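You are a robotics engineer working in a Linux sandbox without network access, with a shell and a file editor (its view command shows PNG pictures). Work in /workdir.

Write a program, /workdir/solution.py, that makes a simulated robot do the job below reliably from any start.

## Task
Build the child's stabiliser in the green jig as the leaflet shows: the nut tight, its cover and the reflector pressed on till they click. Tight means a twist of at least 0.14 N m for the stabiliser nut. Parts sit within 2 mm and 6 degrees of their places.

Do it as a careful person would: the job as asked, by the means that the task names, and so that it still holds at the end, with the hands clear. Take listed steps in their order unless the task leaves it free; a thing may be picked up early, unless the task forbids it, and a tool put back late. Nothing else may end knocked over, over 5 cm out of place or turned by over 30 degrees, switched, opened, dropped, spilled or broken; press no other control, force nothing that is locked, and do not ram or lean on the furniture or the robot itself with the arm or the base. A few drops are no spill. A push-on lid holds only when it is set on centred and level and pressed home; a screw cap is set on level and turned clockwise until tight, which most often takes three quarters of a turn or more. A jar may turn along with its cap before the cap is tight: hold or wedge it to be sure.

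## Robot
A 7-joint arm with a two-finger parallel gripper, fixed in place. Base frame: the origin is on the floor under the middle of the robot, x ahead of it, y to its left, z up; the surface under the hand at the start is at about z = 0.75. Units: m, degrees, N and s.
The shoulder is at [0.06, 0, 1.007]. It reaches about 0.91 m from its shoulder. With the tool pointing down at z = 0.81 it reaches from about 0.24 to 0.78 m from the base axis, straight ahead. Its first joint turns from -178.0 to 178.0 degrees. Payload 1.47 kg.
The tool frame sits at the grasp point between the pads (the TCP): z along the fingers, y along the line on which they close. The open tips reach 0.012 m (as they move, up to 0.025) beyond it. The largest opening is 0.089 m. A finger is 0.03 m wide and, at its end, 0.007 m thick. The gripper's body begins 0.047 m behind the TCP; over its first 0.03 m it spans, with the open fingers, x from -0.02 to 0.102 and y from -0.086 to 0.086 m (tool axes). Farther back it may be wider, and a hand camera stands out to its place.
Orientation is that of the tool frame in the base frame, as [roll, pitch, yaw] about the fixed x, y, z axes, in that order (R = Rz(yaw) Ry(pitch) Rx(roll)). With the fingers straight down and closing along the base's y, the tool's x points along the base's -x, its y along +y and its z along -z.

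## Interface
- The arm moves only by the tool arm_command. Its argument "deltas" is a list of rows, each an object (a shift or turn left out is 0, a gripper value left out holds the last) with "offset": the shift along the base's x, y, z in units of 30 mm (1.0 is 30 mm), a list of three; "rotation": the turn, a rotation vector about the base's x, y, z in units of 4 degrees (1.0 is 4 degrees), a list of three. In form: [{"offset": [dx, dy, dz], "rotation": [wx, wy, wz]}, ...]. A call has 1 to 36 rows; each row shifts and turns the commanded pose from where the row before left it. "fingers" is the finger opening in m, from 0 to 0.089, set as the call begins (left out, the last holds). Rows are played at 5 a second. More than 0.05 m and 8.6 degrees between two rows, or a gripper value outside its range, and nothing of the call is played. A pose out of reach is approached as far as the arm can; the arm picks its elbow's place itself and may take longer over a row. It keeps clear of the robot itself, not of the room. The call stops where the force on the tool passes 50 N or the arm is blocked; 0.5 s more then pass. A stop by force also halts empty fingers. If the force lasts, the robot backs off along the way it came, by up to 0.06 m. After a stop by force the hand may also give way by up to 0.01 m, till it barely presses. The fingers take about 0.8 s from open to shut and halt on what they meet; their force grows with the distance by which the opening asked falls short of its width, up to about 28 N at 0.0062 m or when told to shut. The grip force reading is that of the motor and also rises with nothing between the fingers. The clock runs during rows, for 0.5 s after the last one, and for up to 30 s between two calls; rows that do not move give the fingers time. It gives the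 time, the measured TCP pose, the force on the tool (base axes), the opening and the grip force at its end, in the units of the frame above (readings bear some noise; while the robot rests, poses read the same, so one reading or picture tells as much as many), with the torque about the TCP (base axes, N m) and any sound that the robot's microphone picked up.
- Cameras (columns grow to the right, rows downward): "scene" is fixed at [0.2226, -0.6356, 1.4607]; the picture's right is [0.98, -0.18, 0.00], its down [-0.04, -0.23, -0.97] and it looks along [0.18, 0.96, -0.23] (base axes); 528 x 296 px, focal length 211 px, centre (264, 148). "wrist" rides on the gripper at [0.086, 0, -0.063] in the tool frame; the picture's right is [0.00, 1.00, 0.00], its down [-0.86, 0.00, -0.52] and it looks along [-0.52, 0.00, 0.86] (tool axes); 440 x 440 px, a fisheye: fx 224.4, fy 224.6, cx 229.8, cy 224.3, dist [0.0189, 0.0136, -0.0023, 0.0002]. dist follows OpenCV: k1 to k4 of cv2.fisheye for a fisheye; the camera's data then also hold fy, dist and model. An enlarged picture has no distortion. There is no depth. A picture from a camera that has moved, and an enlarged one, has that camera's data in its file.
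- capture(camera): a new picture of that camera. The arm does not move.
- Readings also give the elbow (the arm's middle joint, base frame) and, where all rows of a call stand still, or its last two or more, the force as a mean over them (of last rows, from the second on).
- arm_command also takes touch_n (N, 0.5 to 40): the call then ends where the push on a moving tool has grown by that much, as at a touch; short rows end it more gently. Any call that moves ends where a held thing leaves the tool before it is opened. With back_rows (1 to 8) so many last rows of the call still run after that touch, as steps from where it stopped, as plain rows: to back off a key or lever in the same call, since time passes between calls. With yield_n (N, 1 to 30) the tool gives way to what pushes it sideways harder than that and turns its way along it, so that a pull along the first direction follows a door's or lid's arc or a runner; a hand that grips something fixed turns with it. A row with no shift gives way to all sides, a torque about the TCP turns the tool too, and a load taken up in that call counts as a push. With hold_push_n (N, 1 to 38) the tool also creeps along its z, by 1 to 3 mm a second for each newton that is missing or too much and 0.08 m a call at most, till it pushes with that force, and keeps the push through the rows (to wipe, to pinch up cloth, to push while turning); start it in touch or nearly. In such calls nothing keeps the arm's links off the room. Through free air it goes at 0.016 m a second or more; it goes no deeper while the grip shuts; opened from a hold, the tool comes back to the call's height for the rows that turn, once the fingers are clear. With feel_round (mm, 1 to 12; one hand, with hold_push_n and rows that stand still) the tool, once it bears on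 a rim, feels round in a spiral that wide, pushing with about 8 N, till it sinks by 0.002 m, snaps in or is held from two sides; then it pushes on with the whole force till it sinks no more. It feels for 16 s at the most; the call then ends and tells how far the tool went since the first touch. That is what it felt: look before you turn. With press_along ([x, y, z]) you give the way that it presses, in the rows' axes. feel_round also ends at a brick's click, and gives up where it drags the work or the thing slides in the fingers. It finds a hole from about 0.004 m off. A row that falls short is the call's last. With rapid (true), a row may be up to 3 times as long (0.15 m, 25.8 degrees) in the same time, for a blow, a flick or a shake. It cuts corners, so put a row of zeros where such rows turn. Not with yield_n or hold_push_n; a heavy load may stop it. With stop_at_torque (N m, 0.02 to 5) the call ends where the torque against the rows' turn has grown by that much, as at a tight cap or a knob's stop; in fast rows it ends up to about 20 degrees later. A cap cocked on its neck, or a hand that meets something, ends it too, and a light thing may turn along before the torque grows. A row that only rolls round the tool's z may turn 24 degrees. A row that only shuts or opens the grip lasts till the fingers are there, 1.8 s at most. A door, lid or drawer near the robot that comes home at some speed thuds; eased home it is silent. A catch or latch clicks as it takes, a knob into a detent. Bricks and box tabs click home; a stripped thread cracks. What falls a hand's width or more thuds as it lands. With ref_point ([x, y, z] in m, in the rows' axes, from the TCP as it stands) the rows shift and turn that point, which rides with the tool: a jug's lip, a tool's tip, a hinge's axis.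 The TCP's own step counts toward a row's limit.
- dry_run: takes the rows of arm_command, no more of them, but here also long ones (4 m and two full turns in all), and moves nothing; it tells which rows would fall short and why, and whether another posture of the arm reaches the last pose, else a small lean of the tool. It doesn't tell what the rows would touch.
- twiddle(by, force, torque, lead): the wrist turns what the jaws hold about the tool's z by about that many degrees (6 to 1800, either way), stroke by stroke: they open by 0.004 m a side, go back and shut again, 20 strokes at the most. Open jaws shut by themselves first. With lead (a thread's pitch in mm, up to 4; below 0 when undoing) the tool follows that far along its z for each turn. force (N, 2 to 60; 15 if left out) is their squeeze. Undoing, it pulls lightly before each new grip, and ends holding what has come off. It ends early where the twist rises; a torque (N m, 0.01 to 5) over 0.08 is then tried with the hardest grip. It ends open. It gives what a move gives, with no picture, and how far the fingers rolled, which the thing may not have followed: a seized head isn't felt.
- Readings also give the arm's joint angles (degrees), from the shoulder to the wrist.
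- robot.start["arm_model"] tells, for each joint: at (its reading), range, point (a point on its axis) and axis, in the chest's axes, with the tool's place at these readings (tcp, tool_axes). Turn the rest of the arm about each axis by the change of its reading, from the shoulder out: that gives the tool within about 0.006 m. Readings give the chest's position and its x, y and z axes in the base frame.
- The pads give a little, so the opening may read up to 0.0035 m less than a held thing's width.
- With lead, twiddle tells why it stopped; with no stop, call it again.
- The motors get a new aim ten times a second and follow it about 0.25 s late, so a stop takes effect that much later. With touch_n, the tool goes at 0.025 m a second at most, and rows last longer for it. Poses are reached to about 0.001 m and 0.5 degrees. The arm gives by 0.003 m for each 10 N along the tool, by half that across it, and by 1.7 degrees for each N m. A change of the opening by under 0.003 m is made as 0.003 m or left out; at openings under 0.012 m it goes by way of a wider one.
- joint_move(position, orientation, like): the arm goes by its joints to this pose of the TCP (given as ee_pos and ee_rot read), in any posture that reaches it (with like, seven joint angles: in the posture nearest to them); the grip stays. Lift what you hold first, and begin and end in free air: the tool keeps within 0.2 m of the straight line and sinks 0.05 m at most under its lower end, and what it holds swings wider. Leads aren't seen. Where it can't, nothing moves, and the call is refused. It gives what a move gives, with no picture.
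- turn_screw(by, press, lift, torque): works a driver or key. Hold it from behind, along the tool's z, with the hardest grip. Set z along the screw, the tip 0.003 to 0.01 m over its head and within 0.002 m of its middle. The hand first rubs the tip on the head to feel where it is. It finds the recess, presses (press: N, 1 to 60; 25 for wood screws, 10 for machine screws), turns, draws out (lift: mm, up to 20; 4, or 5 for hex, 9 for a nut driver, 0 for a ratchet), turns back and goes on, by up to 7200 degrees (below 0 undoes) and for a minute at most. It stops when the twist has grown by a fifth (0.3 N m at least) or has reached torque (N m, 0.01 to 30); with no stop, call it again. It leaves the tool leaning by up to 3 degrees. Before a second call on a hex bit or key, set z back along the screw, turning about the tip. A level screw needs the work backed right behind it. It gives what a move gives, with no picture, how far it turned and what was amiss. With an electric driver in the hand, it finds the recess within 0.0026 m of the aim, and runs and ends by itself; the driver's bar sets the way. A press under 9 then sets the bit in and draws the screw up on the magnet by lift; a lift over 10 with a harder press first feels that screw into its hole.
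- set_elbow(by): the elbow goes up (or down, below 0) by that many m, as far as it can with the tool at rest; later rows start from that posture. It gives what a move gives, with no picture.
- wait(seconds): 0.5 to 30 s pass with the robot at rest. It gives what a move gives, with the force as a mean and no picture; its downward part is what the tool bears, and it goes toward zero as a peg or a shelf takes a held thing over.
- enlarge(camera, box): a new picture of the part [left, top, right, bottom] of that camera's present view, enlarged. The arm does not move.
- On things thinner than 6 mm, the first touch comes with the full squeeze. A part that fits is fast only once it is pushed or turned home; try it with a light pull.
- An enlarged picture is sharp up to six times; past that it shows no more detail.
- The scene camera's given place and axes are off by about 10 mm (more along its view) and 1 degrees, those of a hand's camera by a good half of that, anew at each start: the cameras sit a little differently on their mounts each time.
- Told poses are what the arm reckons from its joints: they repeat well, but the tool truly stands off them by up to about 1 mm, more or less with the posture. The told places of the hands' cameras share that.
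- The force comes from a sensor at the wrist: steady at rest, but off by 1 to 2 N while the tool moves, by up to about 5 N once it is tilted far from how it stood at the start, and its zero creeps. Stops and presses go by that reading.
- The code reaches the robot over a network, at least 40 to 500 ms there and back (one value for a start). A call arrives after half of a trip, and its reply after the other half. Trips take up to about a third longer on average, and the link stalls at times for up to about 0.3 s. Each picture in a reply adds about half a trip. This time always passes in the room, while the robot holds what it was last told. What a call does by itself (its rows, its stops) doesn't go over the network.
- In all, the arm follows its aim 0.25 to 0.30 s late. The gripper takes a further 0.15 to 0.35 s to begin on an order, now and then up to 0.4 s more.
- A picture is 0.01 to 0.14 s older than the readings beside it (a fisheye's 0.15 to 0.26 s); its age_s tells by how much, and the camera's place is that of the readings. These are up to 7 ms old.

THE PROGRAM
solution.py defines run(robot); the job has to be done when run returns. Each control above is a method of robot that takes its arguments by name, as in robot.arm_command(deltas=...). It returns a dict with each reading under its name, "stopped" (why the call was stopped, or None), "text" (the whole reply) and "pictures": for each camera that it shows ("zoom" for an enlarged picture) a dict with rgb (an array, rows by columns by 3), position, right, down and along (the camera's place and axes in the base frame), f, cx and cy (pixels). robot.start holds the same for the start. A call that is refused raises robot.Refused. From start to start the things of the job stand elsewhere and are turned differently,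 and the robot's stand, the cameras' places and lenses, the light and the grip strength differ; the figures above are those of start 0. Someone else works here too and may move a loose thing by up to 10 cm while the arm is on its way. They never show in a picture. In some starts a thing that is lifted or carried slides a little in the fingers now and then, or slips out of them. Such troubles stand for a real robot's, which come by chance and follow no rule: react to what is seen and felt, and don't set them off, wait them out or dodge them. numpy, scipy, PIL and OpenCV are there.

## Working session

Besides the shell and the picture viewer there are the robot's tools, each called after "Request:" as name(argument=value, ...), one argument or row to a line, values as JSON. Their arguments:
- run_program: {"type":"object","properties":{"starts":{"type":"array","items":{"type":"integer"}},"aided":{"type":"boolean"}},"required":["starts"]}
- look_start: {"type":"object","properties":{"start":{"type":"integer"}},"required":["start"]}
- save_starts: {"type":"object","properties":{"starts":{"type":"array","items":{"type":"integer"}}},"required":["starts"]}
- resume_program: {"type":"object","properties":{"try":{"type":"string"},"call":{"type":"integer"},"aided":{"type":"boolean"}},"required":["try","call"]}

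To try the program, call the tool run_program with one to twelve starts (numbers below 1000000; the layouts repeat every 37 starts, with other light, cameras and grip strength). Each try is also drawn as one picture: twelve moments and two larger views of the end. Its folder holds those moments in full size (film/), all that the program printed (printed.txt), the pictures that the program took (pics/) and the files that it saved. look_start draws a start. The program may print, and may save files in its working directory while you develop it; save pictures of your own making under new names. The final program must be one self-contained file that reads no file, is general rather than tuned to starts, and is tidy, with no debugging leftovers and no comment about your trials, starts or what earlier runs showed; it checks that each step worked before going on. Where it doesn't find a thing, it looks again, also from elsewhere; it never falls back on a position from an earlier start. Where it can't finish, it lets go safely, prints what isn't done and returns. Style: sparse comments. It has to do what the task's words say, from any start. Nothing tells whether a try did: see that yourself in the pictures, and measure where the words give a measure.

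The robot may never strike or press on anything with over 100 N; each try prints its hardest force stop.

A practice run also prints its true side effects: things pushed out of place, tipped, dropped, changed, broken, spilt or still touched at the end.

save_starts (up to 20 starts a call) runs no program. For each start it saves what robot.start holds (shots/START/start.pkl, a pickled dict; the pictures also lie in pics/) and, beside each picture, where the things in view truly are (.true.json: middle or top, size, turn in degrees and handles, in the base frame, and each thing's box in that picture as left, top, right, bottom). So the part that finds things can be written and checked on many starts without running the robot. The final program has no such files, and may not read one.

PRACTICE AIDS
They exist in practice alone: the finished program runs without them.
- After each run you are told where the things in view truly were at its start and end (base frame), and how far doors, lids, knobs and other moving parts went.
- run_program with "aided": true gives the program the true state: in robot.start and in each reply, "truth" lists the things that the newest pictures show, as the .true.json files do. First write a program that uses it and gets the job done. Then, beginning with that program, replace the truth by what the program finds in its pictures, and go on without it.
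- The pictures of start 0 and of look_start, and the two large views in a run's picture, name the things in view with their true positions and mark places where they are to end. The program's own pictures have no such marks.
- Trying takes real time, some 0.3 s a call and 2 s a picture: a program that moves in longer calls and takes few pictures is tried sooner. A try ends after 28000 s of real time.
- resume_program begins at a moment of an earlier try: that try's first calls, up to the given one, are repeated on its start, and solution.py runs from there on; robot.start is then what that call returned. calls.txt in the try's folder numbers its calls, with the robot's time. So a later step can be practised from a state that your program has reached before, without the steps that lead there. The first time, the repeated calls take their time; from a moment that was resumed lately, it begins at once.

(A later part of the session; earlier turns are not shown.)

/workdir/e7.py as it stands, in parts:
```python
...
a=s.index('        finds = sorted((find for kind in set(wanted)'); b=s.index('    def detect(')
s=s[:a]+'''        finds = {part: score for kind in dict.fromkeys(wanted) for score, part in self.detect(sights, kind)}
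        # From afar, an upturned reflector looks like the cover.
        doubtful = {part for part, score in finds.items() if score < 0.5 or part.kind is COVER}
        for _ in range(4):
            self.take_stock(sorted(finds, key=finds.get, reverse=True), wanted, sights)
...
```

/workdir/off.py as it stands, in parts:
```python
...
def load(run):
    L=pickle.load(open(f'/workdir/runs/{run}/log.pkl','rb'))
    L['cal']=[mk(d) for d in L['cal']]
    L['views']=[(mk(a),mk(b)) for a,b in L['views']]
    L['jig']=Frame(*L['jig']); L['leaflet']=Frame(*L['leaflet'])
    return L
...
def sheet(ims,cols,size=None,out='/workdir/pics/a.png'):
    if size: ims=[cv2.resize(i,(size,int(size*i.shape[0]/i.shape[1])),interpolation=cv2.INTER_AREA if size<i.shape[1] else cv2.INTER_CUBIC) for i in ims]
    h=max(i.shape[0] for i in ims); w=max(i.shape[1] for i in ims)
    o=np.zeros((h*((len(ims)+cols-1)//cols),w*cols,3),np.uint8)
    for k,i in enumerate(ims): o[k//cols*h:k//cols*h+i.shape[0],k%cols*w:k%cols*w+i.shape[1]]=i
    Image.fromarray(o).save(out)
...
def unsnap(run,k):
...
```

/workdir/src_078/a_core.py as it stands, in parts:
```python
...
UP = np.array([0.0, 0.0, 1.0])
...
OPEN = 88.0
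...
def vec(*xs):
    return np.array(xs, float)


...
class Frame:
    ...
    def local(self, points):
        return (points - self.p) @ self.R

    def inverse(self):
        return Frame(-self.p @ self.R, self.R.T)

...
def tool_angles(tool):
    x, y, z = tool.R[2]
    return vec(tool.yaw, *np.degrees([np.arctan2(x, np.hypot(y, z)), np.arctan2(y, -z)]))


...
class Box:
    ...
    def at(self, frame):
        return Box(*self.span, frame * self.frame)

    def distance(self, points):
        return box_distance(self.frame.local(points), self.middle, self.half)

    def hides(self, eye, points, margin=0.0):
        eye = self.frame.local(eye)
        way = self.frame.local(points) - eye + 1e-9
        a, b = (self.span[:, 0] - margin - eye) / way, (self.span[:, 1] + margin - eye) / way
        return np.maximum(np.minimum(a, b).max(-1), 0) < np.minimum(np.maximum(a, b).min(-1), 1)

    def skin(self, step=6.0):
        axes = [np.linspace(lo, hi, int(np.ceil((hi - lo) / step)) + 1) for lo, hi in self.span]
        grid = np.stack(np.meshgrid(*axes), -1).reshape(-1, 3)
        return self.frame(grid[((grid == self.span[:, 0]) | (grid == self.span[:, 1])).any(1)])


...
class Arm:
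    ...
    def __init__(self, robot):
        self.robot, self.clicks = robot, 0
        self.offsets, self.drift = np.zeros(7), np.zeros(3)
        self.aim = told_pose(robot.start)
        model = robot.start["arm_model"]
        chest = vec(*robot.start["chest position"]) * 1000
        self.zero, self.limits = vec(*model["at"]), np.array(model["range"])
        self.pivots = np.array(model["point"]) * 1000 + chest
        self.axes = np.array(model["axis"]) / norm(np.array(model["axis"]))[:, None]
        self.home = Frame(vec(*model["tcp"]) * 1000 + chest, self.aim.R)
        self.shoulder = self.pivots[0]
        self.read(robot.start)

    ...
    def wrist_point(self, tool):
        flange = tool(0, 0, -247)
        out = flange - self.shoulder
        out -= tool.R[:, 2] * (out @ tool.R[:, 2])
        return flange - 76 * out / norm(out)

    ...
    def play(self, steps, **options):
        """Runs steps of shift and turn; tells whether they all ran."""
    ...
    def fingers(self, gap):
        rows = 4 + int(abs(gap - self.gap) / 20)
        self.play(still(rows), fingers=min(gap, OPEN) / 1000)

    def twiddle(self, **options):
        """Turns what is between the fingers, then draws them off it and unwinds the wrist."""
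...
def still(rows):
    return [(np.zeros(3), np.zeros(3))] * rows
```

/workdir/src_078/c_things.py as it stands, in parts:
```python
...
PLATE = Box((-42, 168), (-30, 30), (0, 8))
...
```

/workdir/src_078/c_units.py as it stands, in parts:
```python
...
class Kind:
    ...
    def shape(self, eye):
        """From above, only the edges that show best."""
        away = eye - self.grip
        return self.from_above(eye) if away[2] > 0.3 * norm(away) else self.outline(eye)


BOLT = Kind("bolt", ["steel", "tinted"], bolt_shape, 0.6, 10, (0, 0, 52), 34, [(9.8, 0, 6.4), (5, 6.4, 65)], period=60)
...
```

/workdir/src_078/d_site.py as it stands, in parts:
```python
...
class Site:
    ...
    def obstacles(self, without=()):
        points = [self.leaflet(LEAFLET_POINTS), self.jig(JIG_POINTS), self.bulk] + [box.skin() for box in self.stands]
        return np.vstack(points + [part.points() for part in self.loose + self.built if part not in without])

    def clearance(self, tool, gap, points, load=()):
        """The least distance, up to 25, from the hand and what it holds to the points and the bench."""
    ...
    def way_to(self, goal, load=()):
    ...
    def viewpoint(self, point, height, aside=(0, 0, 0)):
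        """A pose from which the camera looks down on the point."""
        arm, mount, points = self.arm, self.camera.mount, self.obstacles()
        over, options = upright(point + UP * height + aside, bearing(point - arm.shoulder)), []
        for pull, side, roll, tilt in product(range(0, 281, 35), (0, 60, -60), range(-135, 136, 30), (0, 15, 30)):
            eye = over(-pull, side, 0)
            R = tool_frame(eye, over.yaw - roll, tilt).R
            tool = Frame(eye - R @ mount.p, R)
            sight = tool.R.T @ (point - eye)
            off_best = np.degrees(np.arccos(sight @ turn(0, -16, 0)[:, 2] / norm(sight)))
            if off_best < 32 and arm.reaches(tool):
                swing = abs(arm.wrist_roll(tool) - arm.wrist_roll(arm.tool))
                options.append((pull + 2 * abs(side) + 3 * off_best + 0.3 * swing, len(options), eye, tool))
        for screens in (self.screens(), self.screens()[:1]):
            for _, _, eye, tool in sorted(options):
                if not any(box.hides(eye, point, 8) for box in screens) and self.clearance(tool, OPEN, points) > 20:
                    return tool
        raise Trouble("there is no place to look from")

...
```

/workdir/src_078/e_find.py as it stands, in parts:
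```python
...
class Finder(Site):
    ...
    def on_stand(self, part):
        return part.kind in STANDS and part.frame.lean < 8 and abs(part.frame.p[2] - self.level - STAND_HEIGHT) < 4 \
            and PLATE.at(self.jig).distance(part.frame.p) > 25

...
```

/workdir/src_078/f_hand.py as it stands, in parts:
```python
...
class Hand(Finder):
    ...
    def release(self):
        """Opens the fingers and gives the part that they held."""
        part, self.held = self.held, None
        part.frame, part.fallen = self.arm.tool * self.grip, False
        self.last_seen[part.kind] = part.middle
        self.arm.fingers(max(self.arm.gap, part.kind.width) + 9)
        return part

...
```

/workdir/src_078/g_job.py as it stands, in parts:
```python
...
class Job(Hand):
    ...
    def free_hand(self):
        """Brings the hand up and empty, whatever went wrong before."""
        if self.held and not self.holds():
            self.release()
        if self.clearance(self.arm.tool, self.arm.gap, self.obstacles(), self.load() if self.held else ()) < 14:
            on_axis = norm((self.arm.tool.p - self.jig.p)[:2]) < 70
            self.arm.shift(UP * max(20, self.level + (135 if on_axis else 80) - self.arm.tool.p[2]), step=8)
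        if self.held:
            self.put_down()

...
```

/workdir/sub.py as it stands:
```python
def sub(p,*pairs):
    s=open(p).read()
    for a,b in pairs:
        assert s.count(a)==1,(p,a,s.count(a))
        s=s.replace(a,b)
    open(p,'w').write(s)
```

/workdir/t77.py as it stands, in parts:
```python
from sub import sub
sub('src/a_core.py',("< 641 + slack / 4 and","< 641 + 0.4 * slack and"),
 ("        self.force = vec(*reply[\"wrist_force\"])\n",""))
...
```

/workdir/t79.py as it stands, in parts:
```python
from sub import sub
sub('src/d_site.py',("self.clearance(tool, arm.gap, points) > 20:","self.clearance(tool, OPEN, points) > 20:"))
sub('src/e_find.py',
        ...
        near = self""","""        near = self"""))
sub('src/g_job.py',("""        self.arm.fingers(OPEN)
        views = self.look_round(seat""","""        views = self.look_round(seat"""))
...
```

View /workdir/runs/079_start152/film.png

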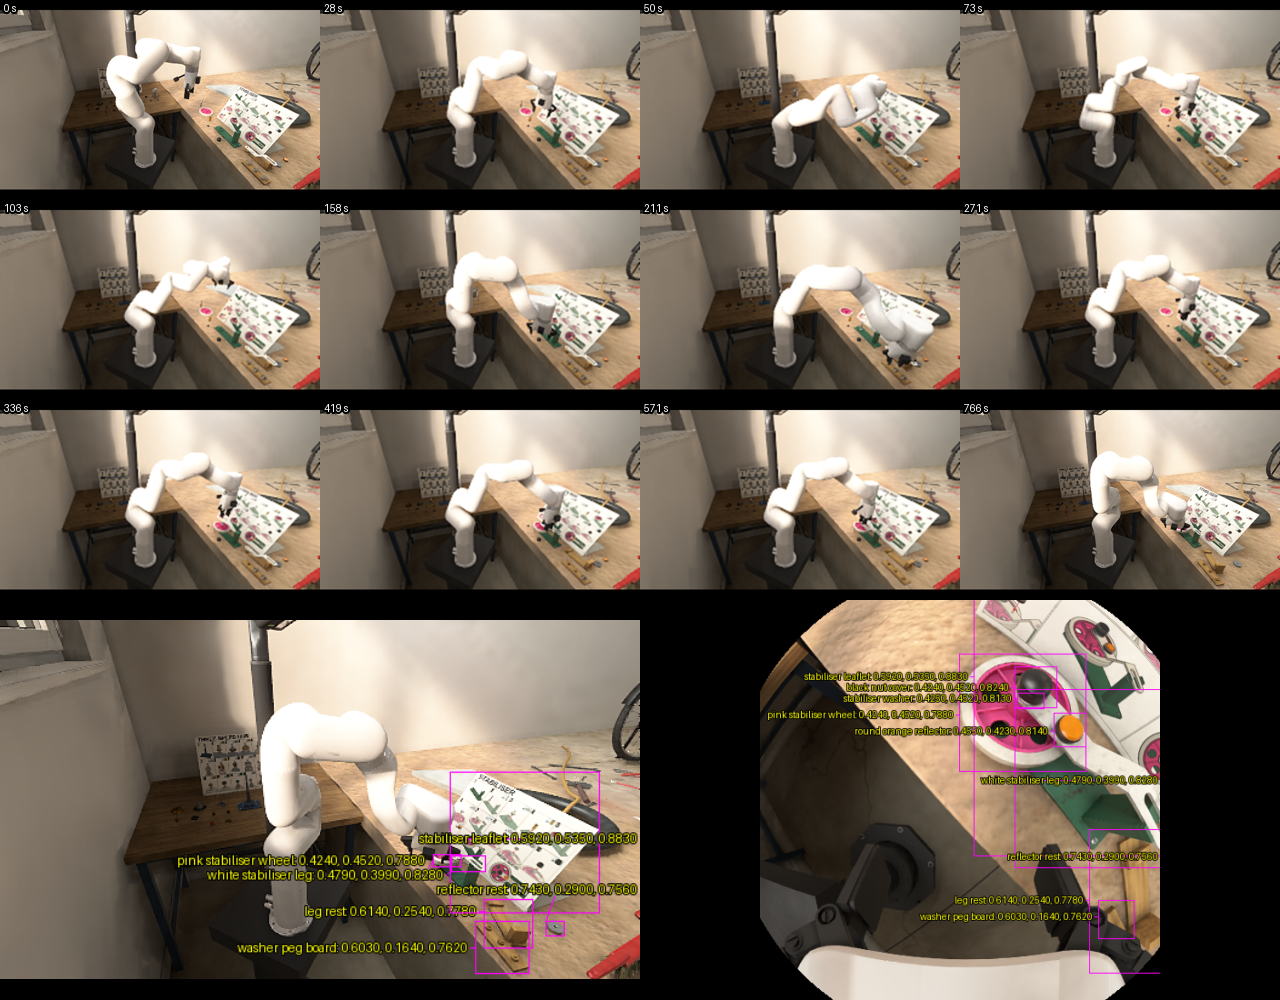

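```bash
cd /workdir && sed -n '/STEP reflector/,$p' runs/079_start152/log.txt | cut -c1-200; ls runs/079_start152/pics | tail -12; tail -32 runs/079_start152/calls.txt | tr '\n' ';'; tail -8 runs/079_start152/joints.txt; grep -n "LEG_REST\|PEG_BOARD" src/*.py | head -4
```

```text
STEP reflector t=705.5 s10
[707s] pick reflector
     o078 best_of reflector 0.96 [336.  180.3  -0. ] lean 0 moved [-0.1 -0.  -0. ]
     o079 best_of reflector 0.96 [336.  180.3  -0. ] lean 0 moved [-0.1 -0.  -0. ]
  measure cpu 0.5 
  plan_pick cpu 0.1 reflector angles [70. 38.  0.] gap 37 room 8.0 pad [-12.   -0.   22.2]
  slide_leaflet cpu 0.0 False [59.4 80.8  0. ] -0.2
     o080 pinpoint reflector 0.88 [336.1 180.2   1. ] lean 0 moved [ 0.8  0.1 -0.7]
     o081 support reflector 0.83 [336.2 180.1   1. ] lean 0 moved [-0.1  0.  -0.1]
     o082 regauge reflector 0.88 [336.2 179.9   1.1] lean 0 moved [-0.  -0.  -0.1]
  regauge cpu 0.1  gap 22.8
[727s] insert reflector
     o083 regauge reflector 0.98 [42.4 -0.9 76.9] lean 0 moved [-0.1 -0.  -0. ]
  regauge cpu 0.1  gap 22.8
     o084 regauge reflector 0.93 [42.3 -0.4 63.6] lean 0 moved [-0. -0. -0.]
  regauge cpu 0.1  gap 22.8
      push 4 foot [42.3  0.5 58.8] F [-0.3 -0.3  0.9] gap 22.8
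      reply 750.4  {'heard': 'snap'} 
      push 30 foot [42.5  0.8 57.5] F [-5.2 -6.1 22.4] gap 22.8
     o085 find_on_axis reflector 0.91 [42.7  0.3 57.5] lean 1 moved [-0.4  0.  -0. ]
[755s] press_home reflector
END 2
349_zoom.json
349_zoom.png
353_zoom.json
353_zoom.png
357_zoom.json
357_zoom.png
363_zoom.json
363_zoom.png
367_zoom.json
367_zoom.png
370_zoom.json
370_zoom.png
295 704.3 s enlarge;296 705.5 s wait;297 707.1 s arm_command;298 713.3 s arm_command;299 713.4 s enlarge;300 715.2 s arm_command;301 717.7 s arm_command;302 717.9 s enlarge;303 720.4 s arm_command;304 722.1 s arm_command;305 724.3 s arm_command;306 724.4 s enlarge;307 726.6 s arm_command;308 737.3 s arm_command;309 737.4 s enlarge;310 739.5 s arm_command;311 741.2 s arm_command;312 742.8 s arm_command;313 743.0 s enlarge;314 744.3 s arm_command;315 746.3 s arm_command;316 750.4 s arm_command;317 753.5 s arm_command;318 754.9 s arm_command;319 755.0 s enlarge;320 756.3 s wait;321 759.0 s arm_command;322 761.6 s arm_command;323 761.7 s enlarge;324 763.3 s arm_command;325 766.1 s arm_command;326 766.2 s enlarge;713.3 78 11.1 60.8 13.2 55.0 16.9 48.1 -64.1 785.4 344.6 931.2
717.7 80 11.2 68.6 17.9 47.8 20.3 43.4 -67.4 797.9 365.9 920.0
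724.3 82 11.5 72.8 18.5 45.1 20.0 42.5 -69.0 798.0 366.3 888.7
737.3 83 -0.2 35.0 41.1 103.8 20.8 50.1 -103.9 438.6 442.0 964.6
742.8 84 0.3 36.5 40.6 104.0 20.4 48.9 -104.4 439.0 442.5 951.3
754.9 85 -0.6 35.4 41.4 103.3 20.8 50.8 -103.8 439.8 441.9 966.5
761.6 86 0.1 13.4 37.8 105.4 7.7 62.8 -88.7 427.3 400.3 1048.2
766.1 86 -0.4 -1.3 39.8 142.5 53.2 31.1 -98.2 373.8 364.3 958.3
src/c_units.py:53:LEG_REST = [Box((-8, 152), (-22, 22), (-20, -12)), Box((8, 32), (-22, 22), (-12, 0)), Box((122, 150), (-22, 22), (-12, 36))]
src/c_units.py:54:PEG_BOARD = [Box((-25, 25), (-25, 25), (-20, -10)), Box((-3, 3), (-3, 3), (-10, 4))]
src/e_find.py:5:STANDS = {WASHER: PEG_BOARD, LEG: LEG_REST}
```

```bash
cd /workdir && cat > t1.py <<'Q'
from off import *
import glob
s=unsnap('079_start152',10); a=s.arm
fs=sorted(glob.glob('runs/079_start152/pics/*_wrist.json'))
print(len(fs),[f[-16:] for f in fs[-14:]])
ims=[]
for f in fs[-26:]:
    d=json.load(open(f)); im=np.array(Image.open(f[:-4]+'png').convert('RGB'))
    p=s.jig.local(vec(*d['position'])*1e3); print(f[-14:],p.round(),end='; ')
    cv2.putText(im,f[-14:-11],(5,25),0,0.9,(255,255,0),2); ims.append(im)
sheet(ims[-22:-10],4,330)
Q
python3 t1.py
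```

```text
4 ['s/000_wrist.json', 's/005_wrist.json', 's/008_wrist.json', 's/083_wrist.json']
000_wrist.json [-145. -306.  361.]; 005_wrist.json [ -46. -172.  450.]; 008_wrist.json [ 57.  -3. 450.]; 083_wrist.json [ 26. -31. 329.]; Traceback (most recent call last):
  File "/workdir/t1.py", line 11, in <module>
    sheet(ims[-22:-10],4,330)
    ~~~~~^^^^^^^^^^^^^^^^^^^^
  File "/workdir/off.py", line 24, in sheet
    h=max(i.shape[0] for i in ims); w=max(i.shape[1] for i in ims)
ValueError: max() iterable argument is empty
```

View /workdir/pics/a.png

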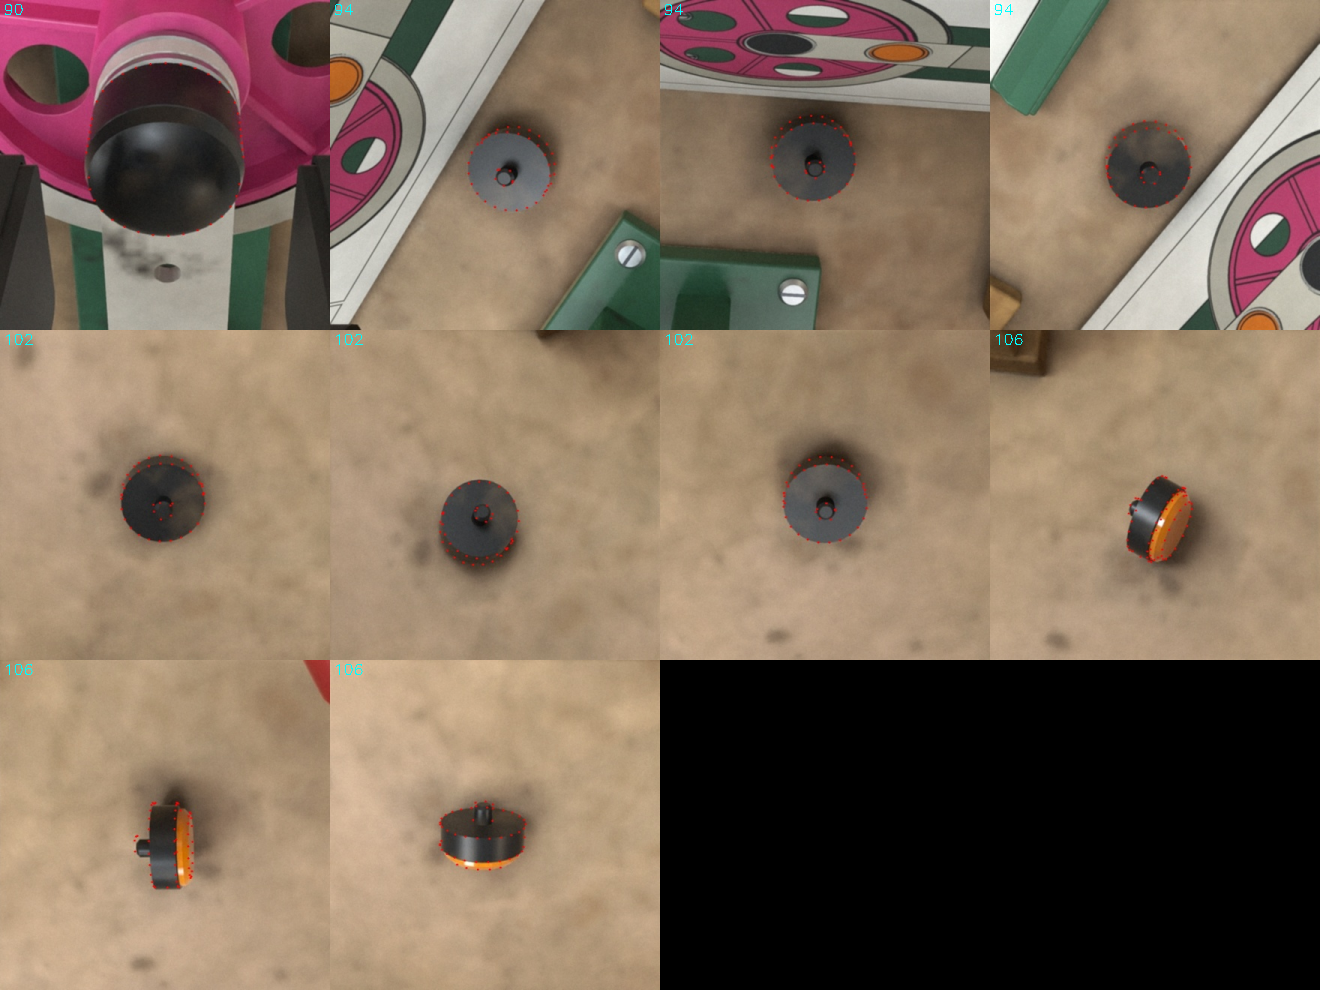

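```bash
cd /workdir && cat > t1.py <<'Q'
from off import *
import glob
fs=sorted(glob.glob('runs/079_start152/film/*.png'))
ims=[np.array(Image.open(f).convert('RGB')) for f in fs]
print(ims[0].shape)
h,w=ims[0].shape[:2]
sheet([cv2.resize(i[int(h*.45):,int(w*.6):int(w*.98)],None,fx=2,fy=2,interpolation=cv2.INTER_CUBIC) for i in (ims[0],ims[8],ims[9],ims[10],ims[11])],3,430)
s=unsnap('079_start152',10); a=s.arm
print([ (s.jig.local(b.frame(b.middle)).round().tolist(),b.half.tolist()) for b in s.stands])
refl=s.loose[0]
vp=s.viewpoint(refl.middle+UP*5,170)
st=np.vstack([b.skin() for b in s.stands])
way=s.way_to(vp)
for p in way: print(s.jig.local(p.p).round(),tool_angles(s.jig.inverse()*p).round(),round(s.clearance(p,a.gap,st),1), s.jig.local(a.wrist_point(p)).round())
Q
python3 t1.py
```

```text
(400, 640, 3)
[([336.0, -48.0, 5.0], [25.0, 25.0, 5.0]), ([336.0, -48.0, 17.0], [3.0, 3.0, 7.0]), ([381.0, -47.0, 5.0], [25.0, 25.0, 5.0]), ([381.0, -47.0, 17.0], [3.0, 3.0, 7.0]), ([291.0, -50.0, 5.0], [25.0, 25.0, 5.0]), ([291.0, -50.0, 17.0], [3.0, 3.0, 7.0])]
[ -9.   1. 120.] [-180.    1.    0.] 25.0 [  2. -77. 366.]
[ 16.   0. 120.] [175.   3.   0.] 25.0 [ 32. -78. 366.]
[ 29.   0. 128.] [173.   4.   0.] 25.0 [ 48. -79. 373.]
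[ 42.   0. 136.] [171.   5.   0.] 25.0 [ 63. -80. 381.]
[ 68.   0. 141.] [166.   7.   0.] 25.0 [ 93. -84. 384.]
[ 93.   0. 146.] [162.   9.   0.] 25.0 [122. -89. 387.]
[119.   0. 146.] [157.  11.   0.] 25.0 [151. -95. 384.]
[145.   0. 146.] [152.  13.   0.] 25.0 [ 179. -101.  381.]
[170.   0. 144.] [148.  15.   0.] 25.0 [ 205. -109.  375.]
[196.   0. 142.] [143.  17.   0.] 25.0 [ 231. -117.  369.]
[222.   0. 139.] [138.  19.   0.] 25.0 [ 255. -125.  363.]
[234.   0. 120.] [136.  21.   0.] 25.0 [ 266. -129.  341.]
[247.   0. 100.] [134.  22.   0.] 25.0 [ 276. -134.  320.]
[273.   0.  93.] [129.  24.   0.] 25.0 [ 297. -142.  307.]
[298.   0.  91.] [124.  26.   0.] 25.0 [ 318. -151.  299.]
[324.   0.  88.] [120.  28.   0.] 25.0 [ 336. -160.  291.]
[350.  -0.  86.] [115.  30.   0.] 25.0 [ 354. -168.  283.]
[350.  23.  84.] [115.  30.   0.] 25.0 [ 355. -145.  280.]
[350.  46.  84.] [115.  30.   0.] 25.0 [ 356. -123.  279.]
[350.  70.  84.] [115.  30.   0.] 25.0 [ 357. -100.  279.]
[350.  93.  84.] [115.  30.   0.] 25.0 [358. -77. 278.]
[350. 116.  84.] [115.  30.   0.] 25.0 [359. -55. 277.]
[350. 139.  84.] [115.  30.   0.] 25.0 [360. -32. 277.]
[350. 139.  84.] [115.  30.   0.] 25.0 [360. -32. 277.]
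```

```bash
cd /workdir && python3 - <<'Q'
from sub import sub
sub('src/e_find.py',('and PLATE.at(self.jig).distance(part.frame.p) > 25','and PLATE.at(self.jig).distance(part.middle) > 25'))
sub('src/d_site.py',
('''        """A pose from which the camera looks down on the point."""''','''        """A pose from which the camera looks down on the point, and where the fingers are free to open and shut."""'''),
('''                if not any(box.hides(eye, point, 8) for box in screens) and self.clearance(tool, OPEN, points) > 20:
''','''                if not any(box.hides(eye, point, 8) for box in screens) \\
                        and all(self.clearance(tool, gap, points) > need for gap, need in ((OPEN, 20), (44, 10), (0, 10))):
'''))
sub('src/a_core.py',
('''        self.robot, self.clicks = robot, 0
''','''        self.robot, self.clicks, self.pinching = robot, 0, False
'''),
('''        self.play(still(rows), fingers=min(gap, OPEN) / 1000)
''','''        self.play(still(rows), fingers=min(gap, OPEN) / 1000)
        self.pinching = self.gap > gap + 4
'''))
sub('src/g_job.py',
('''            self.release()
        if self.clearance(self.arm.tool''','''            self.release()
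        if self.arm.pinching and not self.held:
            self.arm.fingers(self.arm.gap + 12)
        if self.clearance(self.arm.tool'''))
Q
./mk.sh; awk 'length>140' src/*.py; cat > t1.py <<'Q'
from off import *
s=unsnap('079_start153',1); a=s.arm
b=[p for p in s.loose if p.kind is BOLT][0]
vp=s.viewpoint(b.middle+UP*5,170); print(s.jig.local(vp.p),tool_angles(s.jig.inverse()*vp),[s.clearance(vp,g,s.obstacles()) for g in (0,20,44,66,88)])
s=unsnap('079_start152',1)
print([(p.kind.name,s.on_stand(p)) for p in s.loose])
import glob
for r in sorted(glob.glob('runs/07[289]_*')):
    s=unsnap(r[5:],1); print(r[-3:],len(s.stands),end='; ')
Q
python3 t1.py; grep -n "fingers(" src/*.py | cut -c1-120
```

```text
[ 49.36   9.73 114.54] [41.61 15.    0.  ] [np.float64(25.0), np.float64(25.0), np.float64(25.0), np.float64(25.0), np.float64(25.0)]
[('bolt', False), ('washer', np.True_), ('washer', np.True_), ('washer', np.True_), ('bush', False), ('wheel', False), ('leg', np.True_), ('nut', False), ('cover', False), ('reflector', False)]
127 9; 129 9; 133 9; 134 9; 135 9; 136 9; 137 9; 164 9; 138 9; 139 9; 140 9; 141 9; 142 9; 143 9; 144 9; 145 9; 146 9; 170 9; 171 9; 201 9; 147 9; 148 9; 149 9; 150 9; 151 9; 152 6; 153 9; 154 9; 155 9; 156 9; 157 9; 158 9; src/a_core.py:336:    def fingers(self, gap):
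src/e_find.py:54:            self.arm.fingers(OPEN)
src/f_hand.py:158:        arm.fingers(plan.gap)
src/f_hand.py:171:        arm.fingers(0)
src/f_hand.py:211:        arm.fingers(0)
src/f_hand.py:263:            arm.fingers(0)
src/f_hand.py:292:            self.arm.fingers(WHEEL.width + 9)
src/f_hand.py:387:        self.arm.fingers(max(self.arm.gap, part.kind.width) + 9)
src/g_job.py:70:            self.arm.fingers(self.arm.gap + 12)
src/g_job.py:236:            arm.fingers(NUT.width + 9)
src/g_job.py:256:        arm.fingers(0)
src/g_job.py:262:        arm.fingers(part.kind.width + 9)
```

Request:
run_program(
  starts=[152,153,159,160,161,162,163,165,166,167,168,169],
)

```text
start 152: the program ran to its end; ended at 777 s after 327 calls; force stops 0; side effects: none; picture: runs/080_start152/film.png
truly, at the start (base frame, m): stabiliser axle bolt middle [0.217, 0.735, 0.782], turned -33.0 degrees; stabiliser washer middle [0.596, 0.212, 0.771], turned -43.0 degrees; brass wheel bush middle [0.332, 0.538, 0.767], turned -13.0 degrees; pink stabiliser wheel middle [0.281, 0.638, 0.766], turned -132.0 degrees; stabiliser washer middle [0.629, 0.181, 0.771], turned -43.0 degrees; white stabiliser leg middle [0.646, 0.278, 0.79], turned -42.0 degrees; stabiliser washer middle [0.661, 0.15, 0.771], turned -43.0 degrees; stabiliser nut middle [0.334, 0.462, 0.754], turned -31.0 degrees; black nut cover middle [0.426, 0.343, 0.759], turned 152.0 degrees; round orange reflector middle [0.789, 0.343, 0.757], turned -149.0 degrees
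truly, at the end (base frame, m): pink stabiliser wheel middle [0.424, 0.453, 0.788], turned -131.0 degrees; stabiliser washer middle [0.424, 0.453, 0.807], turned -12.0 degrees; white stabiliser leg middle [0.478, 0.398, 0.828], turned -45.0 degrees; stabiliser washer middle [0.425, 0.452, 0.813], turned 12.0 degrees; black nut cover middle [0.424, 0.452, 0.824], turned -146.0 degrees; round orange reflector middle [0.454, 0.422, 0.814], turned -73.0 degrees; stabiliser leaflet middle [0.592, 0.535, 0.883], turned -45.0 degrees; leg rest middle [0.642, 0.282, 0.778], turned -42.0 degrees; washer peg board middle [0.629, 0.181, 0.762], turned -43.0 degrees; reflector rest middle [0.743, 0.29, 0.756], turned -45.0 degrees; hand brush middle [0.849, 0.212, 0.789], turned 50.0 degrees
The stabiliser is built.

start 153: the program ran to its end; ended at 851 s after 348 calls; force stops 0; side effects: none; picture: runs/080_start153/film.png
truly, at the start (base frame, m): stabiliser axle bolt middle [0.492, 0.379, 0.782], turned 101.0 degrees; stabiliser washer middle [0.524, 0.187, 0.771], turned -49.0 degrees; brass wheel bush middle [0.32, 0.443, 0.767], turned 44.0 degrees; pink stabiliser wheel middle [0.205, 0.668, 0.766], turned -126.0 degrees; stabiliser washer middle [0.554, 0.153, 0.771], turned -49.0 degrees; white stabiliser leg middle [0.638, 0.206, 0.79], turned -54.0 degrees; stabiliser washer middle [0.584, 0.119, 0.771], turned -49.0 degrees; stabiliser nut middle [0.275, 0.532, 0.754], turned -111.0 degrees; black nut cover middle [0.168, 0.55, 0.759], turned 66.0 degrees; round orange reflector middle [0.469, 0.235, 0.757], turned -53.0 degrees; washer peg board middle [0.554, 0.153, 0.762], turned -49.0 degrees
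truly, at the end (base frame, m): pink stabiliser wheel middle [0.389, 0.417, 0.788], turned -84.0 degrees; white stabiliser leg middle [0.443, 0.363, 0.828], turned -45.0 degrees; stabiliser washer middle [0.389, 0.417, 0.813], turned 18.0 degrees; black nut cover middle [0.389, 0.417, 0.824], turned 61.0 degrees; round orange reflector middle [0.419, 0.387, 0.814], turned -37.0 degrees; washer peg board middle [0.554, 0.153, 0.762], turned -48.0 degrees; stabiliser leaflet middle [0.556, 0.5, 0.883], turned -45.0 degrees; leg rest middle [0.635, 0.211, 0.778], turned -54.0 degrees; reflector rest middle [0.707, 0.255, 0.756], turned -45.0 degrees
wheel: the wheel is no longer where it was
The stabiliser is built.

start 159: the program ran to its end; ended at 843 s after 363 calls; force stops 0; side effects: none; picture: runs/080_start159/film.png
truly, at the start (base frame, m): stabiliser axle bolt middle [0.339, 0.402, 0.782], turned 161.0 degrees; stabiliser washer middle [0.562, 0.169, 0.771], turned -42.0 degrees; brass wheel bush middle [0.284, 0.628, 0.767], turned -109.0 degrees; pink stabiliser wheel middle [0.223, 0.74, 0.766], turned 98.0 degrees; stabiliser washer middle [0.595, 0.138, 0.771], turned -42.0 degrees; white stabiliser leg middle [0.638, 0.207, 0.79], turned -47.0 degrees; stabiliser washer middle [0.628, 0.108, 0.771], turned -42.0 degrees; stabiliser nut middle [0.223, 0.455, 0.754], turned -178.0 degrees; black nut cover middle [0.378, 0.343, 0.759], turned -98.0 degrees; round orange reflector middle [0.791, 0.288, 0.757], turned 91.0 degrees; stabiliser leaflet middle [0.539, 0.505, 0.883], turned -45.0 degrees
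truly, at the end (base frame, m): pink stabiliser wheel middle [0.389, 0.418, 0.788], turned 120.0 degrees; white stabiliser leg middle [0.443, 0.364, 0.828], turned -45.0 degrees; stabiliser washer middle [0.389, 0.417, 0.813], turned 32.0 degrees; black nut cover middle [0.389, 0.417, 0.824], turned -12.0 degrees; round orange reflector middle [0.419, 0.388, 0.814], turned -145.0 degrees; stabiliser leaflet middle [0.539, 0.505, 0.883], turned -45.0 degrees; washer peg board middle [0.595, 0.138, 0.762], turned -42.0 degrees; leg rest middle [0.634, 0.212, 0.778], turned -47.0 degrees; reflector rest middle [0.707, 0.255, 0.756], turned -45.0 degrees
wheel: the wheel is no longer where it was
The stabiliser is built.

start 160: the program ran to its end; ended at 2364 s after 795 calls; force stops 0; side effects: none; picture: runs/080_start160/film.png
truly, at the start (base frame, m): stabiliser axle bolt middle [0.548, 0.178, 0.782], turned 15.0 degrees; stabiliser washer middle [0.579, 0.13, 0.771], turned -38.0 degrees; brass wheel bush middle [0.41, 0.304, 0.767], turned -177.0 degrees; pink stabiliser wheel middle [0.248, 0.608, 0.766], turned 42.0 degrees; stabiliser washer middle [0.614, 0.102, 0.771], turned -38.0 degrees; white stabiliser leg middle [0.637, 0.197, 0.79], turned -43.0 degrees; stabiliser washer middle [0.649, 0.074, 0.771], turned -38.0 degrees; stabiliser nut middle [0.432, 0.273, 0.754], turned -103.0 degrees; black nut cover middle [0.309, 0.528, 0.759], turned 79.0 degrees; round orange reflector middle [0.466, 0.316, 0.765], turned -93.0 degrees; washer peg board middle [0.614, 0.102, 0.762], turned -38.0 degrees; leg rest middle [0.633, 0.201, 0.778], turned -43.0 degrees; stabiliser leaflet middle [0.592, 0.464, 0.883], turned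 -45.0 degrees; reflector rest middle [0.743, 0.219, 0.756], turned -45.0 degrees
truly, at the end (base frame, m): stabiliser axle bolt middle [0.424, 0.382, 0.794], turned 71.0 degrees; pink stabiliser wheel middle [0.425, 0.382, 0.788], turned 44.0 degrees; white stabiliser leg middle [0.479, 0.328, 0.828], turned -45.0 degrees; stabiliser washer middle [0.424, 0.381, 0.813], turned 63.0 degrees; stabiliser nut middle [0.424, 0.382, 0.818], turned 159.0 degrees; black nut cover middle [0.233, 0.523, 0.762], turned 50.0 degrees; round orange reflector middle [0.324, 0.434, 0.757], turned -63.0 degrees; stabiliser leaflet middle [0.592, 0.464, 0.883], turned -45.0 degrees; leg rest middle [0.633, 0.201, 0.778], turned -43.0 degrees; washer peg board middle [0.623, 0.105, 0.762], turned -39.0 degrees; reflector rest middle [0.743, 0.219, 0.756], turned -45.0 degrees
second washer: the washer is not in the fingers
cover: the move ended early
cover: the cover does not stay upright
cover: the cover is no longer where it was
cover: the cover does not stay upright
cover: the cover does not stay upright
Not done: cover, reflector (dev time cap)

start 161: the program ran to its end; ended at 834 s after 368 calls; force stops 0; side effects: none; picture: runs/080_start161/film.png
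truly, at the start (base frame, m): stabiliser axle bolt middle [0.431, 0.414, 0.782], turned 42.0 degrees; brass wheel bush middle [0.354, 0.478, 0.767], turned -90.0 degrees; pink stabiliser wheel middle [0.211, 0.784, 0.766], turned -103.0 degrees; white stabiliser leg middle [0.648, 0.341, 0.79], turned -54.0 degrees; stabiliser nut middle [0.395, 0.616, 0.754], turned -59.0 degrees; black nut cover middle [0.366, 0.725, 0.759], turned 17.0 degrees
truly, at the end (base frame, m): pink stabiliser wheel middle [0.424, 0.523, 0.788], turned -90.0 degrees; stabiliser washer middle [0.424, 0.523, 0.807], turned -11.0 degrees; white stabiliser leg middle [0.478, 0.469, 0.828], turned -45.0 degrees; stabiliser washer middle [0.424, 0.523, 0.813], turned 10.0 degrees; black nut cover middle [0.424, 0.523, 0.824], turned 153.0 degrees; round orange reflector middle [0.454, 0.493, 0.814], turned 100.0 degrees; stabiliser leaflet middle [0.592, 0.606, 0.883], turned -45.0 degrees; washer peg board middle [0.564, 0.289, 0.762], turned -35.0 degrees; leg rest middle [0.645, 0.346, 0.778], turned -54.0 degrees; reflector rest middle [0.743, 0.36, 0.756], turned -45.0 degrees; hand brush middle [0.849, 0.283, 0.789], turned 50.0 degrees
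The stabiliser is built.

start 162: the program ran to its end; ended at 2031 s after 675 calls; force stops 0; side effects: none; picture: runs/080_start162/film.png
truly, at the start (base frame, m): stabiliser axle bolt middle [0.269, 0.616, 0.782], turned 112.0 degrees; stabiliser washer middle [0.535, 0.277, 0.771], turned -56.0 degrees; brass wheel bush middle [0.316, 0.518, 0.767], turned -143.0 degrees; pink stabiliser wheel middle [0.252, 0.788, 0.766], turned -37.0 degrees; stabiliser washer middle [0.56, 0.24, 0.771], turned -56.0 degrees; white stabiliser leg middle [0.6, 0.302, 0.79], turned -46.0 degrees; stabiliser washer middle [0.585, 0.202, 0.771], turned -56.0 degrees; stabiliser nut middle [0.348, 0.432, 0.754], turned 13.0 degrees; black nut cover middle [0.318, 0.706, 0.759], turned 66.0 degrees; round orange reflector middle [0.441, 0.446, 0.765], turned -63.0 degrees; washer peg board middle [0.56, 0.24, 0.762], turned -56.0 degrees
truly, at the end (base frame, m): stabiliser axle bolt middle [0.355, 0.482, 0.791], turned 116.0 degrees; pink stabiliser wheel middle [0.356, 0.484, 0.786], turned -7.0 degrees; white stabiliser leg middle [0.381, 0.403, 0.795], turned -66.0 degrees; stabiliser washer middle [0.353, 0.474, 0.808], turned -28.0 degrees; stabiliser nut middle [0.353, 0.472, 0.813], turned 63.0 degrees; black nut cover middle [0.318, 0.706, 0.759], turned 66.0 degrees; round orange reflector middle [0.16, 0.628, 0.757], turned -32.0 degrees; stabiliser leaflet middle [0.549, 0.559, 0.883], turned -44.0 degrees; leg rest middle [0.596, 0.307, 0.778], turned -46.0 degrees; washer peg board middle [0.56, 0.24, 0.762], turned -56.0 degrees; reflector rest middle [0.707, 0.325, 0.756], turned -45.0 degrees; hand brush middle [0.813, 0.248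, 0.789], turned 50.0 degrees
nut: the nut is not on its seat
nut: the nut is not in the fingers
nut: the nut is not where it seemed to be
nut: the nut is not where it seemed to be
nut: the nut is not in the fingers
nut: the nut is not where it seemed to be
nut: the nut sits badly in the fingers
Not done: nut, cover, reflector (nut: too many attempts)

start 163: the program ran to its end; ended at 756 s after 328 calls; force stops 0; side effects: none; picture: runs/080_start163/film.png
truly, at the start (base frame, m): stabiliser axle bolt middle [0.029, 0.728, 0.782], turned -115.0 degrees; stabiliser washer middle [0.426, 0.283, 0.771], turned -39.0 degrees; brass wheel bush middle [0.349, 0.517, 0.767], turned 84.0 degrees; pink stabiliser wheel middle [0.229, 0.796, 0.766], turned -52.0 degrees; stabiliser washer middle [0.461, 0.255, 0.771], turned -39.0 degrees; white stabiliser leg middle [0.545, 0.279, 0.79], turned -47.0 degrees; stabiliser washer middle [0.496, 0.227, 0.771], turned -39.0 degrees; stabiliser nut middle [0.209, 0.627, 0.754], turned -29.0 degrees; black nut cover middle [0.156, 0.554, 0.759], turned -76.0 degrees; round orange reflector middle [0.683, 0.397, 0.757], turned -4.0 degrees; washer peg board middle [0.461, 0.255, 0.762], turned -39.0 degrees; leg rest middle [0.541, 0.283, 0.778], turned -47.0 degrees; stabiliser leaflet middle [0.486, 0.57, 0.883], turned -45.0 degrees; reflector rest middle [0.636, 0.325, 0.756], turned -45.0 degrees
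truly, at the end (base frame, m): pink stabiliser wheel middle [0.319, 0.488, 0.788], turned -30.0 degrees; stabiliser washer middle [0.318, 0.488, 0.807], turned -16.0 degrees; white stabiliser leg middle [0.372, 0.434, 0.828], turned -45.0 degrees; stabiliser washer middle [0.318, 0.488, 0.813], turned 5.0 degrees; black nut cover middle [0.318, 0.488, 0.824], turned -92.0 degrees; round orange reflector middle [0.348, 0.458, 0.814], turned -147.0 degrees; stabiliser leaflet middle [0.486, 0.57, 0.883], turned -45.0 degrees; washer peg board middle [0.461, 0.255, 0.762], turned -39.0 degrees; leg rest middle [0.541, 0.283, 0.778], turned -47.0 degrees; reflector rest middle [0.636, 0.325, 0.756], turned -45.0 degrees; hand brush middle [0.743, 0.248, 0.789], turned 50.0 degrees
The stabiliser is built.

start 165: the program ran to its end; ended at 821 s after 334 calls; force stops 0; side effects: none; picture: runs/080_start165/film.png
truly, at the start (base frame, m): stabiliser axle bolt middle [0.366, 0.345, 0.782], turned -172.0 degrees; stabiliser washer middle [0.566, 0.135, 0.771], turned -37.0 degrees; brass wheel bush middle [0.243, 0.451, 0.767], turned -71.0 degrees; pink stabiliser wheel middle [0.246, 0.662, 0.766], turned -174.0 degrees; stabiliser washer middle [0.602, 0.108, 0.771], turned -37.0 degrees; white stabiliser leg middle [0.669, 0.156, 0.79], turned -48.0 degrees; stabiliser washer middle [0.638, 0.081, 0.771], turned -37.0 degrees; stabiliser nut middle [0.312, 0.498, 0.754], turned -132.0 degrees; black nut cover middle [0.34, 0.411, 0.759], turned 74.0 degrees; round orange reflector middle [0.479, 0.218, 0.757], turned 11.0 degrees; washer peg board middle [0.602, 0.108, 0.762], turned -37.0 degrees; leg rest middle [0.665, 0.161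, 0.778], turned -48.0 degrees
truly, at the end (base frame, m): pink stabiliser wheel middle [0.424, 0.382, 0.788], turned -173.0 degrees; stabiliser washer middle [0.424, 0.382, 0.807], turned 99.0 degrees; white stabiliser leg middle [0.478, 0.328, 0.828], turned -45.0 degrees; stabiliser washer middle [0.425, 0.381, 0.813], turned 27.0 degrees; black nut cover middle [0.424, 0.382, 0.824], turned 65.0 degrees; round orange reflector middle [0.454, 0.352, 0.814], turned 37.0 degrees; washer peg board middle [0.602, 0.108, 0.762], turned -37.0 degrees; stabiliser leaflet middle [0.588, 0.455, 0.883], turned -47.0 degrees; leg rest middle [0.665, 0.161, 0.778], turned -48.0 degrees; reflector rest middle [0.743, 0.219, 0.756], turned -45.0 degrees
The stabiliser is built.

start 166: the program ran to its end; ended at 972 s after 361 calls; force stops 0; side effects: none; picture: runs/080_start166/film.png
truly, at the start (base frame, m): stabiliser axle bolt middle [0.433, 0.2, 0.782], turned -127.0 degrees; stabiliser washer middle [0.556, 0.088, 0.771], turned -38.0 degrees; brass wheel bush middle [0.381, 0.387, 0.767], turned 134.0 degrees; pink stabiliser wheel middle [0.344, 0.598, 0.766], turned -97.0 degrees; stabiliser washer middle [0.591, 0.06, 0.771], turned -38.0 degrees; white stabiliser leg middle [0.663, 0.108, 0.79], turned -36.0 degrees; stabiliser washer middle [0.627, 0.032, 0.771], turned -38.0 degrees; stabiliser nut middle [0.335, 0.32, 0.754], turned -152.0 degrees; black nut cover middle [0.531, 0.271, 0.759], turned -62.0 degrees; round orange reflector middle [0.561, 0.203, 0.758], turned -156.0 degrees; washer peg board middle [0.591, 0.06, 0.762], turned -38.0 degrees; leg rest middle [0.658, 0.111, 0.778], turned -36.0 degrees
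truly, at the end (base frame, m): pink stabiliser wheel middle [0.424, 0.311, 0.788], turned -84.0 degrees; stabiliser washer middle [0.425, 0.311, 0.807], turned -9.0 degrees; white stabiliser leg middle [0.479, 0.257, 0.828], turned -45.0 degrees; stabiliser washer middle [0.424, 0.311, 0.813], turned 36.0 degrees; black nut cover middle [0.424, 0.311, 0.824], turned -135.0 degrees; round orange reflector middle [0.455, 0.282, 0.814], turned 7.0 degrees; washer peg board middle [0.591, 0.06, 0.762], turned -38.0 degrees; stabiliser leaflet middle [0.592, 0.394, 0.883], turned -45.0 degrees; leg rest middle [0.658, 0.111, 0.778], turned -36.0 degrees; reflector rest middle [0.742, 0.148, 0.756], turned -45.0 degrees
The stabiliser is built.

start 167: the program ran to its end; ended at 812 s after 346 calls; force stops 0; side effects: none; picture: runs/080_start167/film.png
truly, at the start (base frame, m): stabiliser axle bolt middle [0.407, 0.557, 0.782], turned 22.0 degrees; stabiliser washer middle [0.588, 0.255, 0.771], turned -37.0 degrees; brass wheel bush middle [0.329, 0.5, 0.767], turned -134.0 degrees; pink stabiliser wheel middle [0.403, 0.738, 0.766], turned 131.0 degrees; stabiliser washer middle [0.623, 0.228, 0.771], turned -37.0 degrees; white stabiliser leg middle [0.717, 0.282, 0.79], turned -46.0 degrees; stabiliser washer middle [0.659, 0.2, 0.771], turned -37.0 degrees; stabiliser nut middle [0.508, 0.366, 0.754], turned 51.0 degrees; black nut cover middle [0.403, 0.491, 0.759], turned -71.0 degrees; round orange reflector middle [0.854, 0.317, 0.757], turned -148.0 degrees; washer peg board middle [0.623, 0.228, 0.762], turned -37.0 degrees
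truly, at the end (base frame, m): pink stabiliser wheel middle [0.495, 0.452, 0.788], turned 172.0 degrees; stabiliser washer middle [0.495, 0.452, 0.807], turned -14.0 degrees; white stabiliser leg middle [0.549, 0.399, 0.828], turned -45.0 degrees; stabiliser washer middle [0.495, 0.452, 0.813], turned 19.0 degrees; black nut cover middle [0.495, 0.452, 0.824], turned -56.0 degrees; round orange reflector middle [0.525, 0.423, 0.814], turned -11.0 degrees; washer peg board middle [0.623, 0.228, 0.762], turned -37.0 degrees; stabiliser leaflet middle [0.662, 0.535, 0.883], turned -45.0 degrees; leg rest middle [0.713, 0.286, 0.778], turned -46.0 degrees; reflector rest middle [0.813, 0.29, 0.756], turned -45.0 degrees
The stabiliser is built.

start 168: the program ran to its end; ended at 955 s after 375 calls; force stops 0; side effects: none; picture: runs/080_start168/film.png
truly, at the start (base frame, m): stabiliser axle bolt middle [0.286, 0.561, 0.782], turned 168.0 degrees; brass wheel bush middle [0.202, 0.655, 0.767], turned 105.0 degrees; pink stabiliser wheel middle [0.34, 0.791, 0.766], turned -69.0 degrees; white stabiliser leg middle [0.707, 0.273, 0.79], turned -43.0 degrees; black nut cover middle [0.28, 0.696, 0.759], turned -33.0 degrees
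truly, at the end (base frame, m): pink stabiliser wheel middle [0.459, 0.488, 0.788], turned -27.0 degrees; white stabiliser leg middle [0.514, 0.434, 0.828], turned -45.0 degrees; stabiliser washer middle [0.46, 0.488, 0.813], turned 29.0 degrees; black nut cover middle [0.46, 0.488, 0.824], turned -28.0 degrees; round orange reflector middle [0.49, 0.458, 0.814], turned 80.0 degrees; washer peg board middle [0.643, 0.223, 0.762], turned -31.0 degrees; stabiliser leaflet middle [0.62, 0.568, 0.883], turned -46.0 degrees; leg rest middle [0.703, 0.277, 0.778], turned -43.0 degrees; reflector rest middle [0.778, 0.325, 0.756], turned -45.0 degrees
bush: the move ended early
The stabiliser is built.

start 169: the program ran to its end; ended at 918 s after 351 calls; force stops 0; side effects: none; picture: runs/080_start169/film.png
truly, at the start (base frame, m): stabiliser axle bolt middle [0.43, 0.282, 0.782], turned 4.0 degrees; stabiliser washer middle [0.502, 0.257, 0.771], turned -52.0 degrees; brass wheel bush middle [0.213, 0.594, 0.767], turned -47.0 degrees; pink stabiliser wheel middle [0.27, 0.745, 0.766], turned 69.0 degrees; stabiliser washer middle [0.53, 0.222, 0.771], turned -52.0 degrees; white stabiliser leg middle [0.583, 0.279, 0.79], turned -43.0 degrees; stabiliser washer middle [0.558, 0.187, 0.771], turned -52.0 degrees; stabiliser nut middle [0.319, 0.357, 0.754], turned -115.0 degrees; black nut cover middle [0.294, 0.527, 0.759], turned 13.0 degrees; round orange reflector middle [0.415, 0.393, 0.765], turned -97.0 degrees; stabiliser leaflet middle [0.521, 0.535, 0.883], turned -45.0 degrees; washer peg board middle [0.53, 0.222, 0.762], turned -52.0 degrees
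truly, at the end (base frame, m): pink stabiliser wheel middle [0.354, 0.453, 0.788], turned 94.0 degrees; stabiliser washer middle [0.354, 0.453, 0.807], turned -16.0 degrees; white stabiliser leg middle [0.408, 0.399, 0.828], turned -45.0 degrees; stabiliser washer middle [0.354, 0.453, 0.813], turned 2.0 degrees; black nut cover middle [0.354, 0.453, 0.824], turned 19.0 degrees; round orange reflector middle [0.384, 0.423, 0.814], turned -61.0 degrees; stabiliser leaflet middle [0.521, 0.535, 0.883], turned -45.0 degrees; washer peg board middle [0.53, 0.222, 0.762], turned -52.0 degrees; leg rest middle [0.579, 0.283, 0.778], turned -43.0 degrees; reflector rest middle [0.672, 0.29, 0.756], turned -45.0 degrees; hand brush middle [0.778, 0.212, 0.789], turned 50.0 degrees
The stabiliser is built.
```

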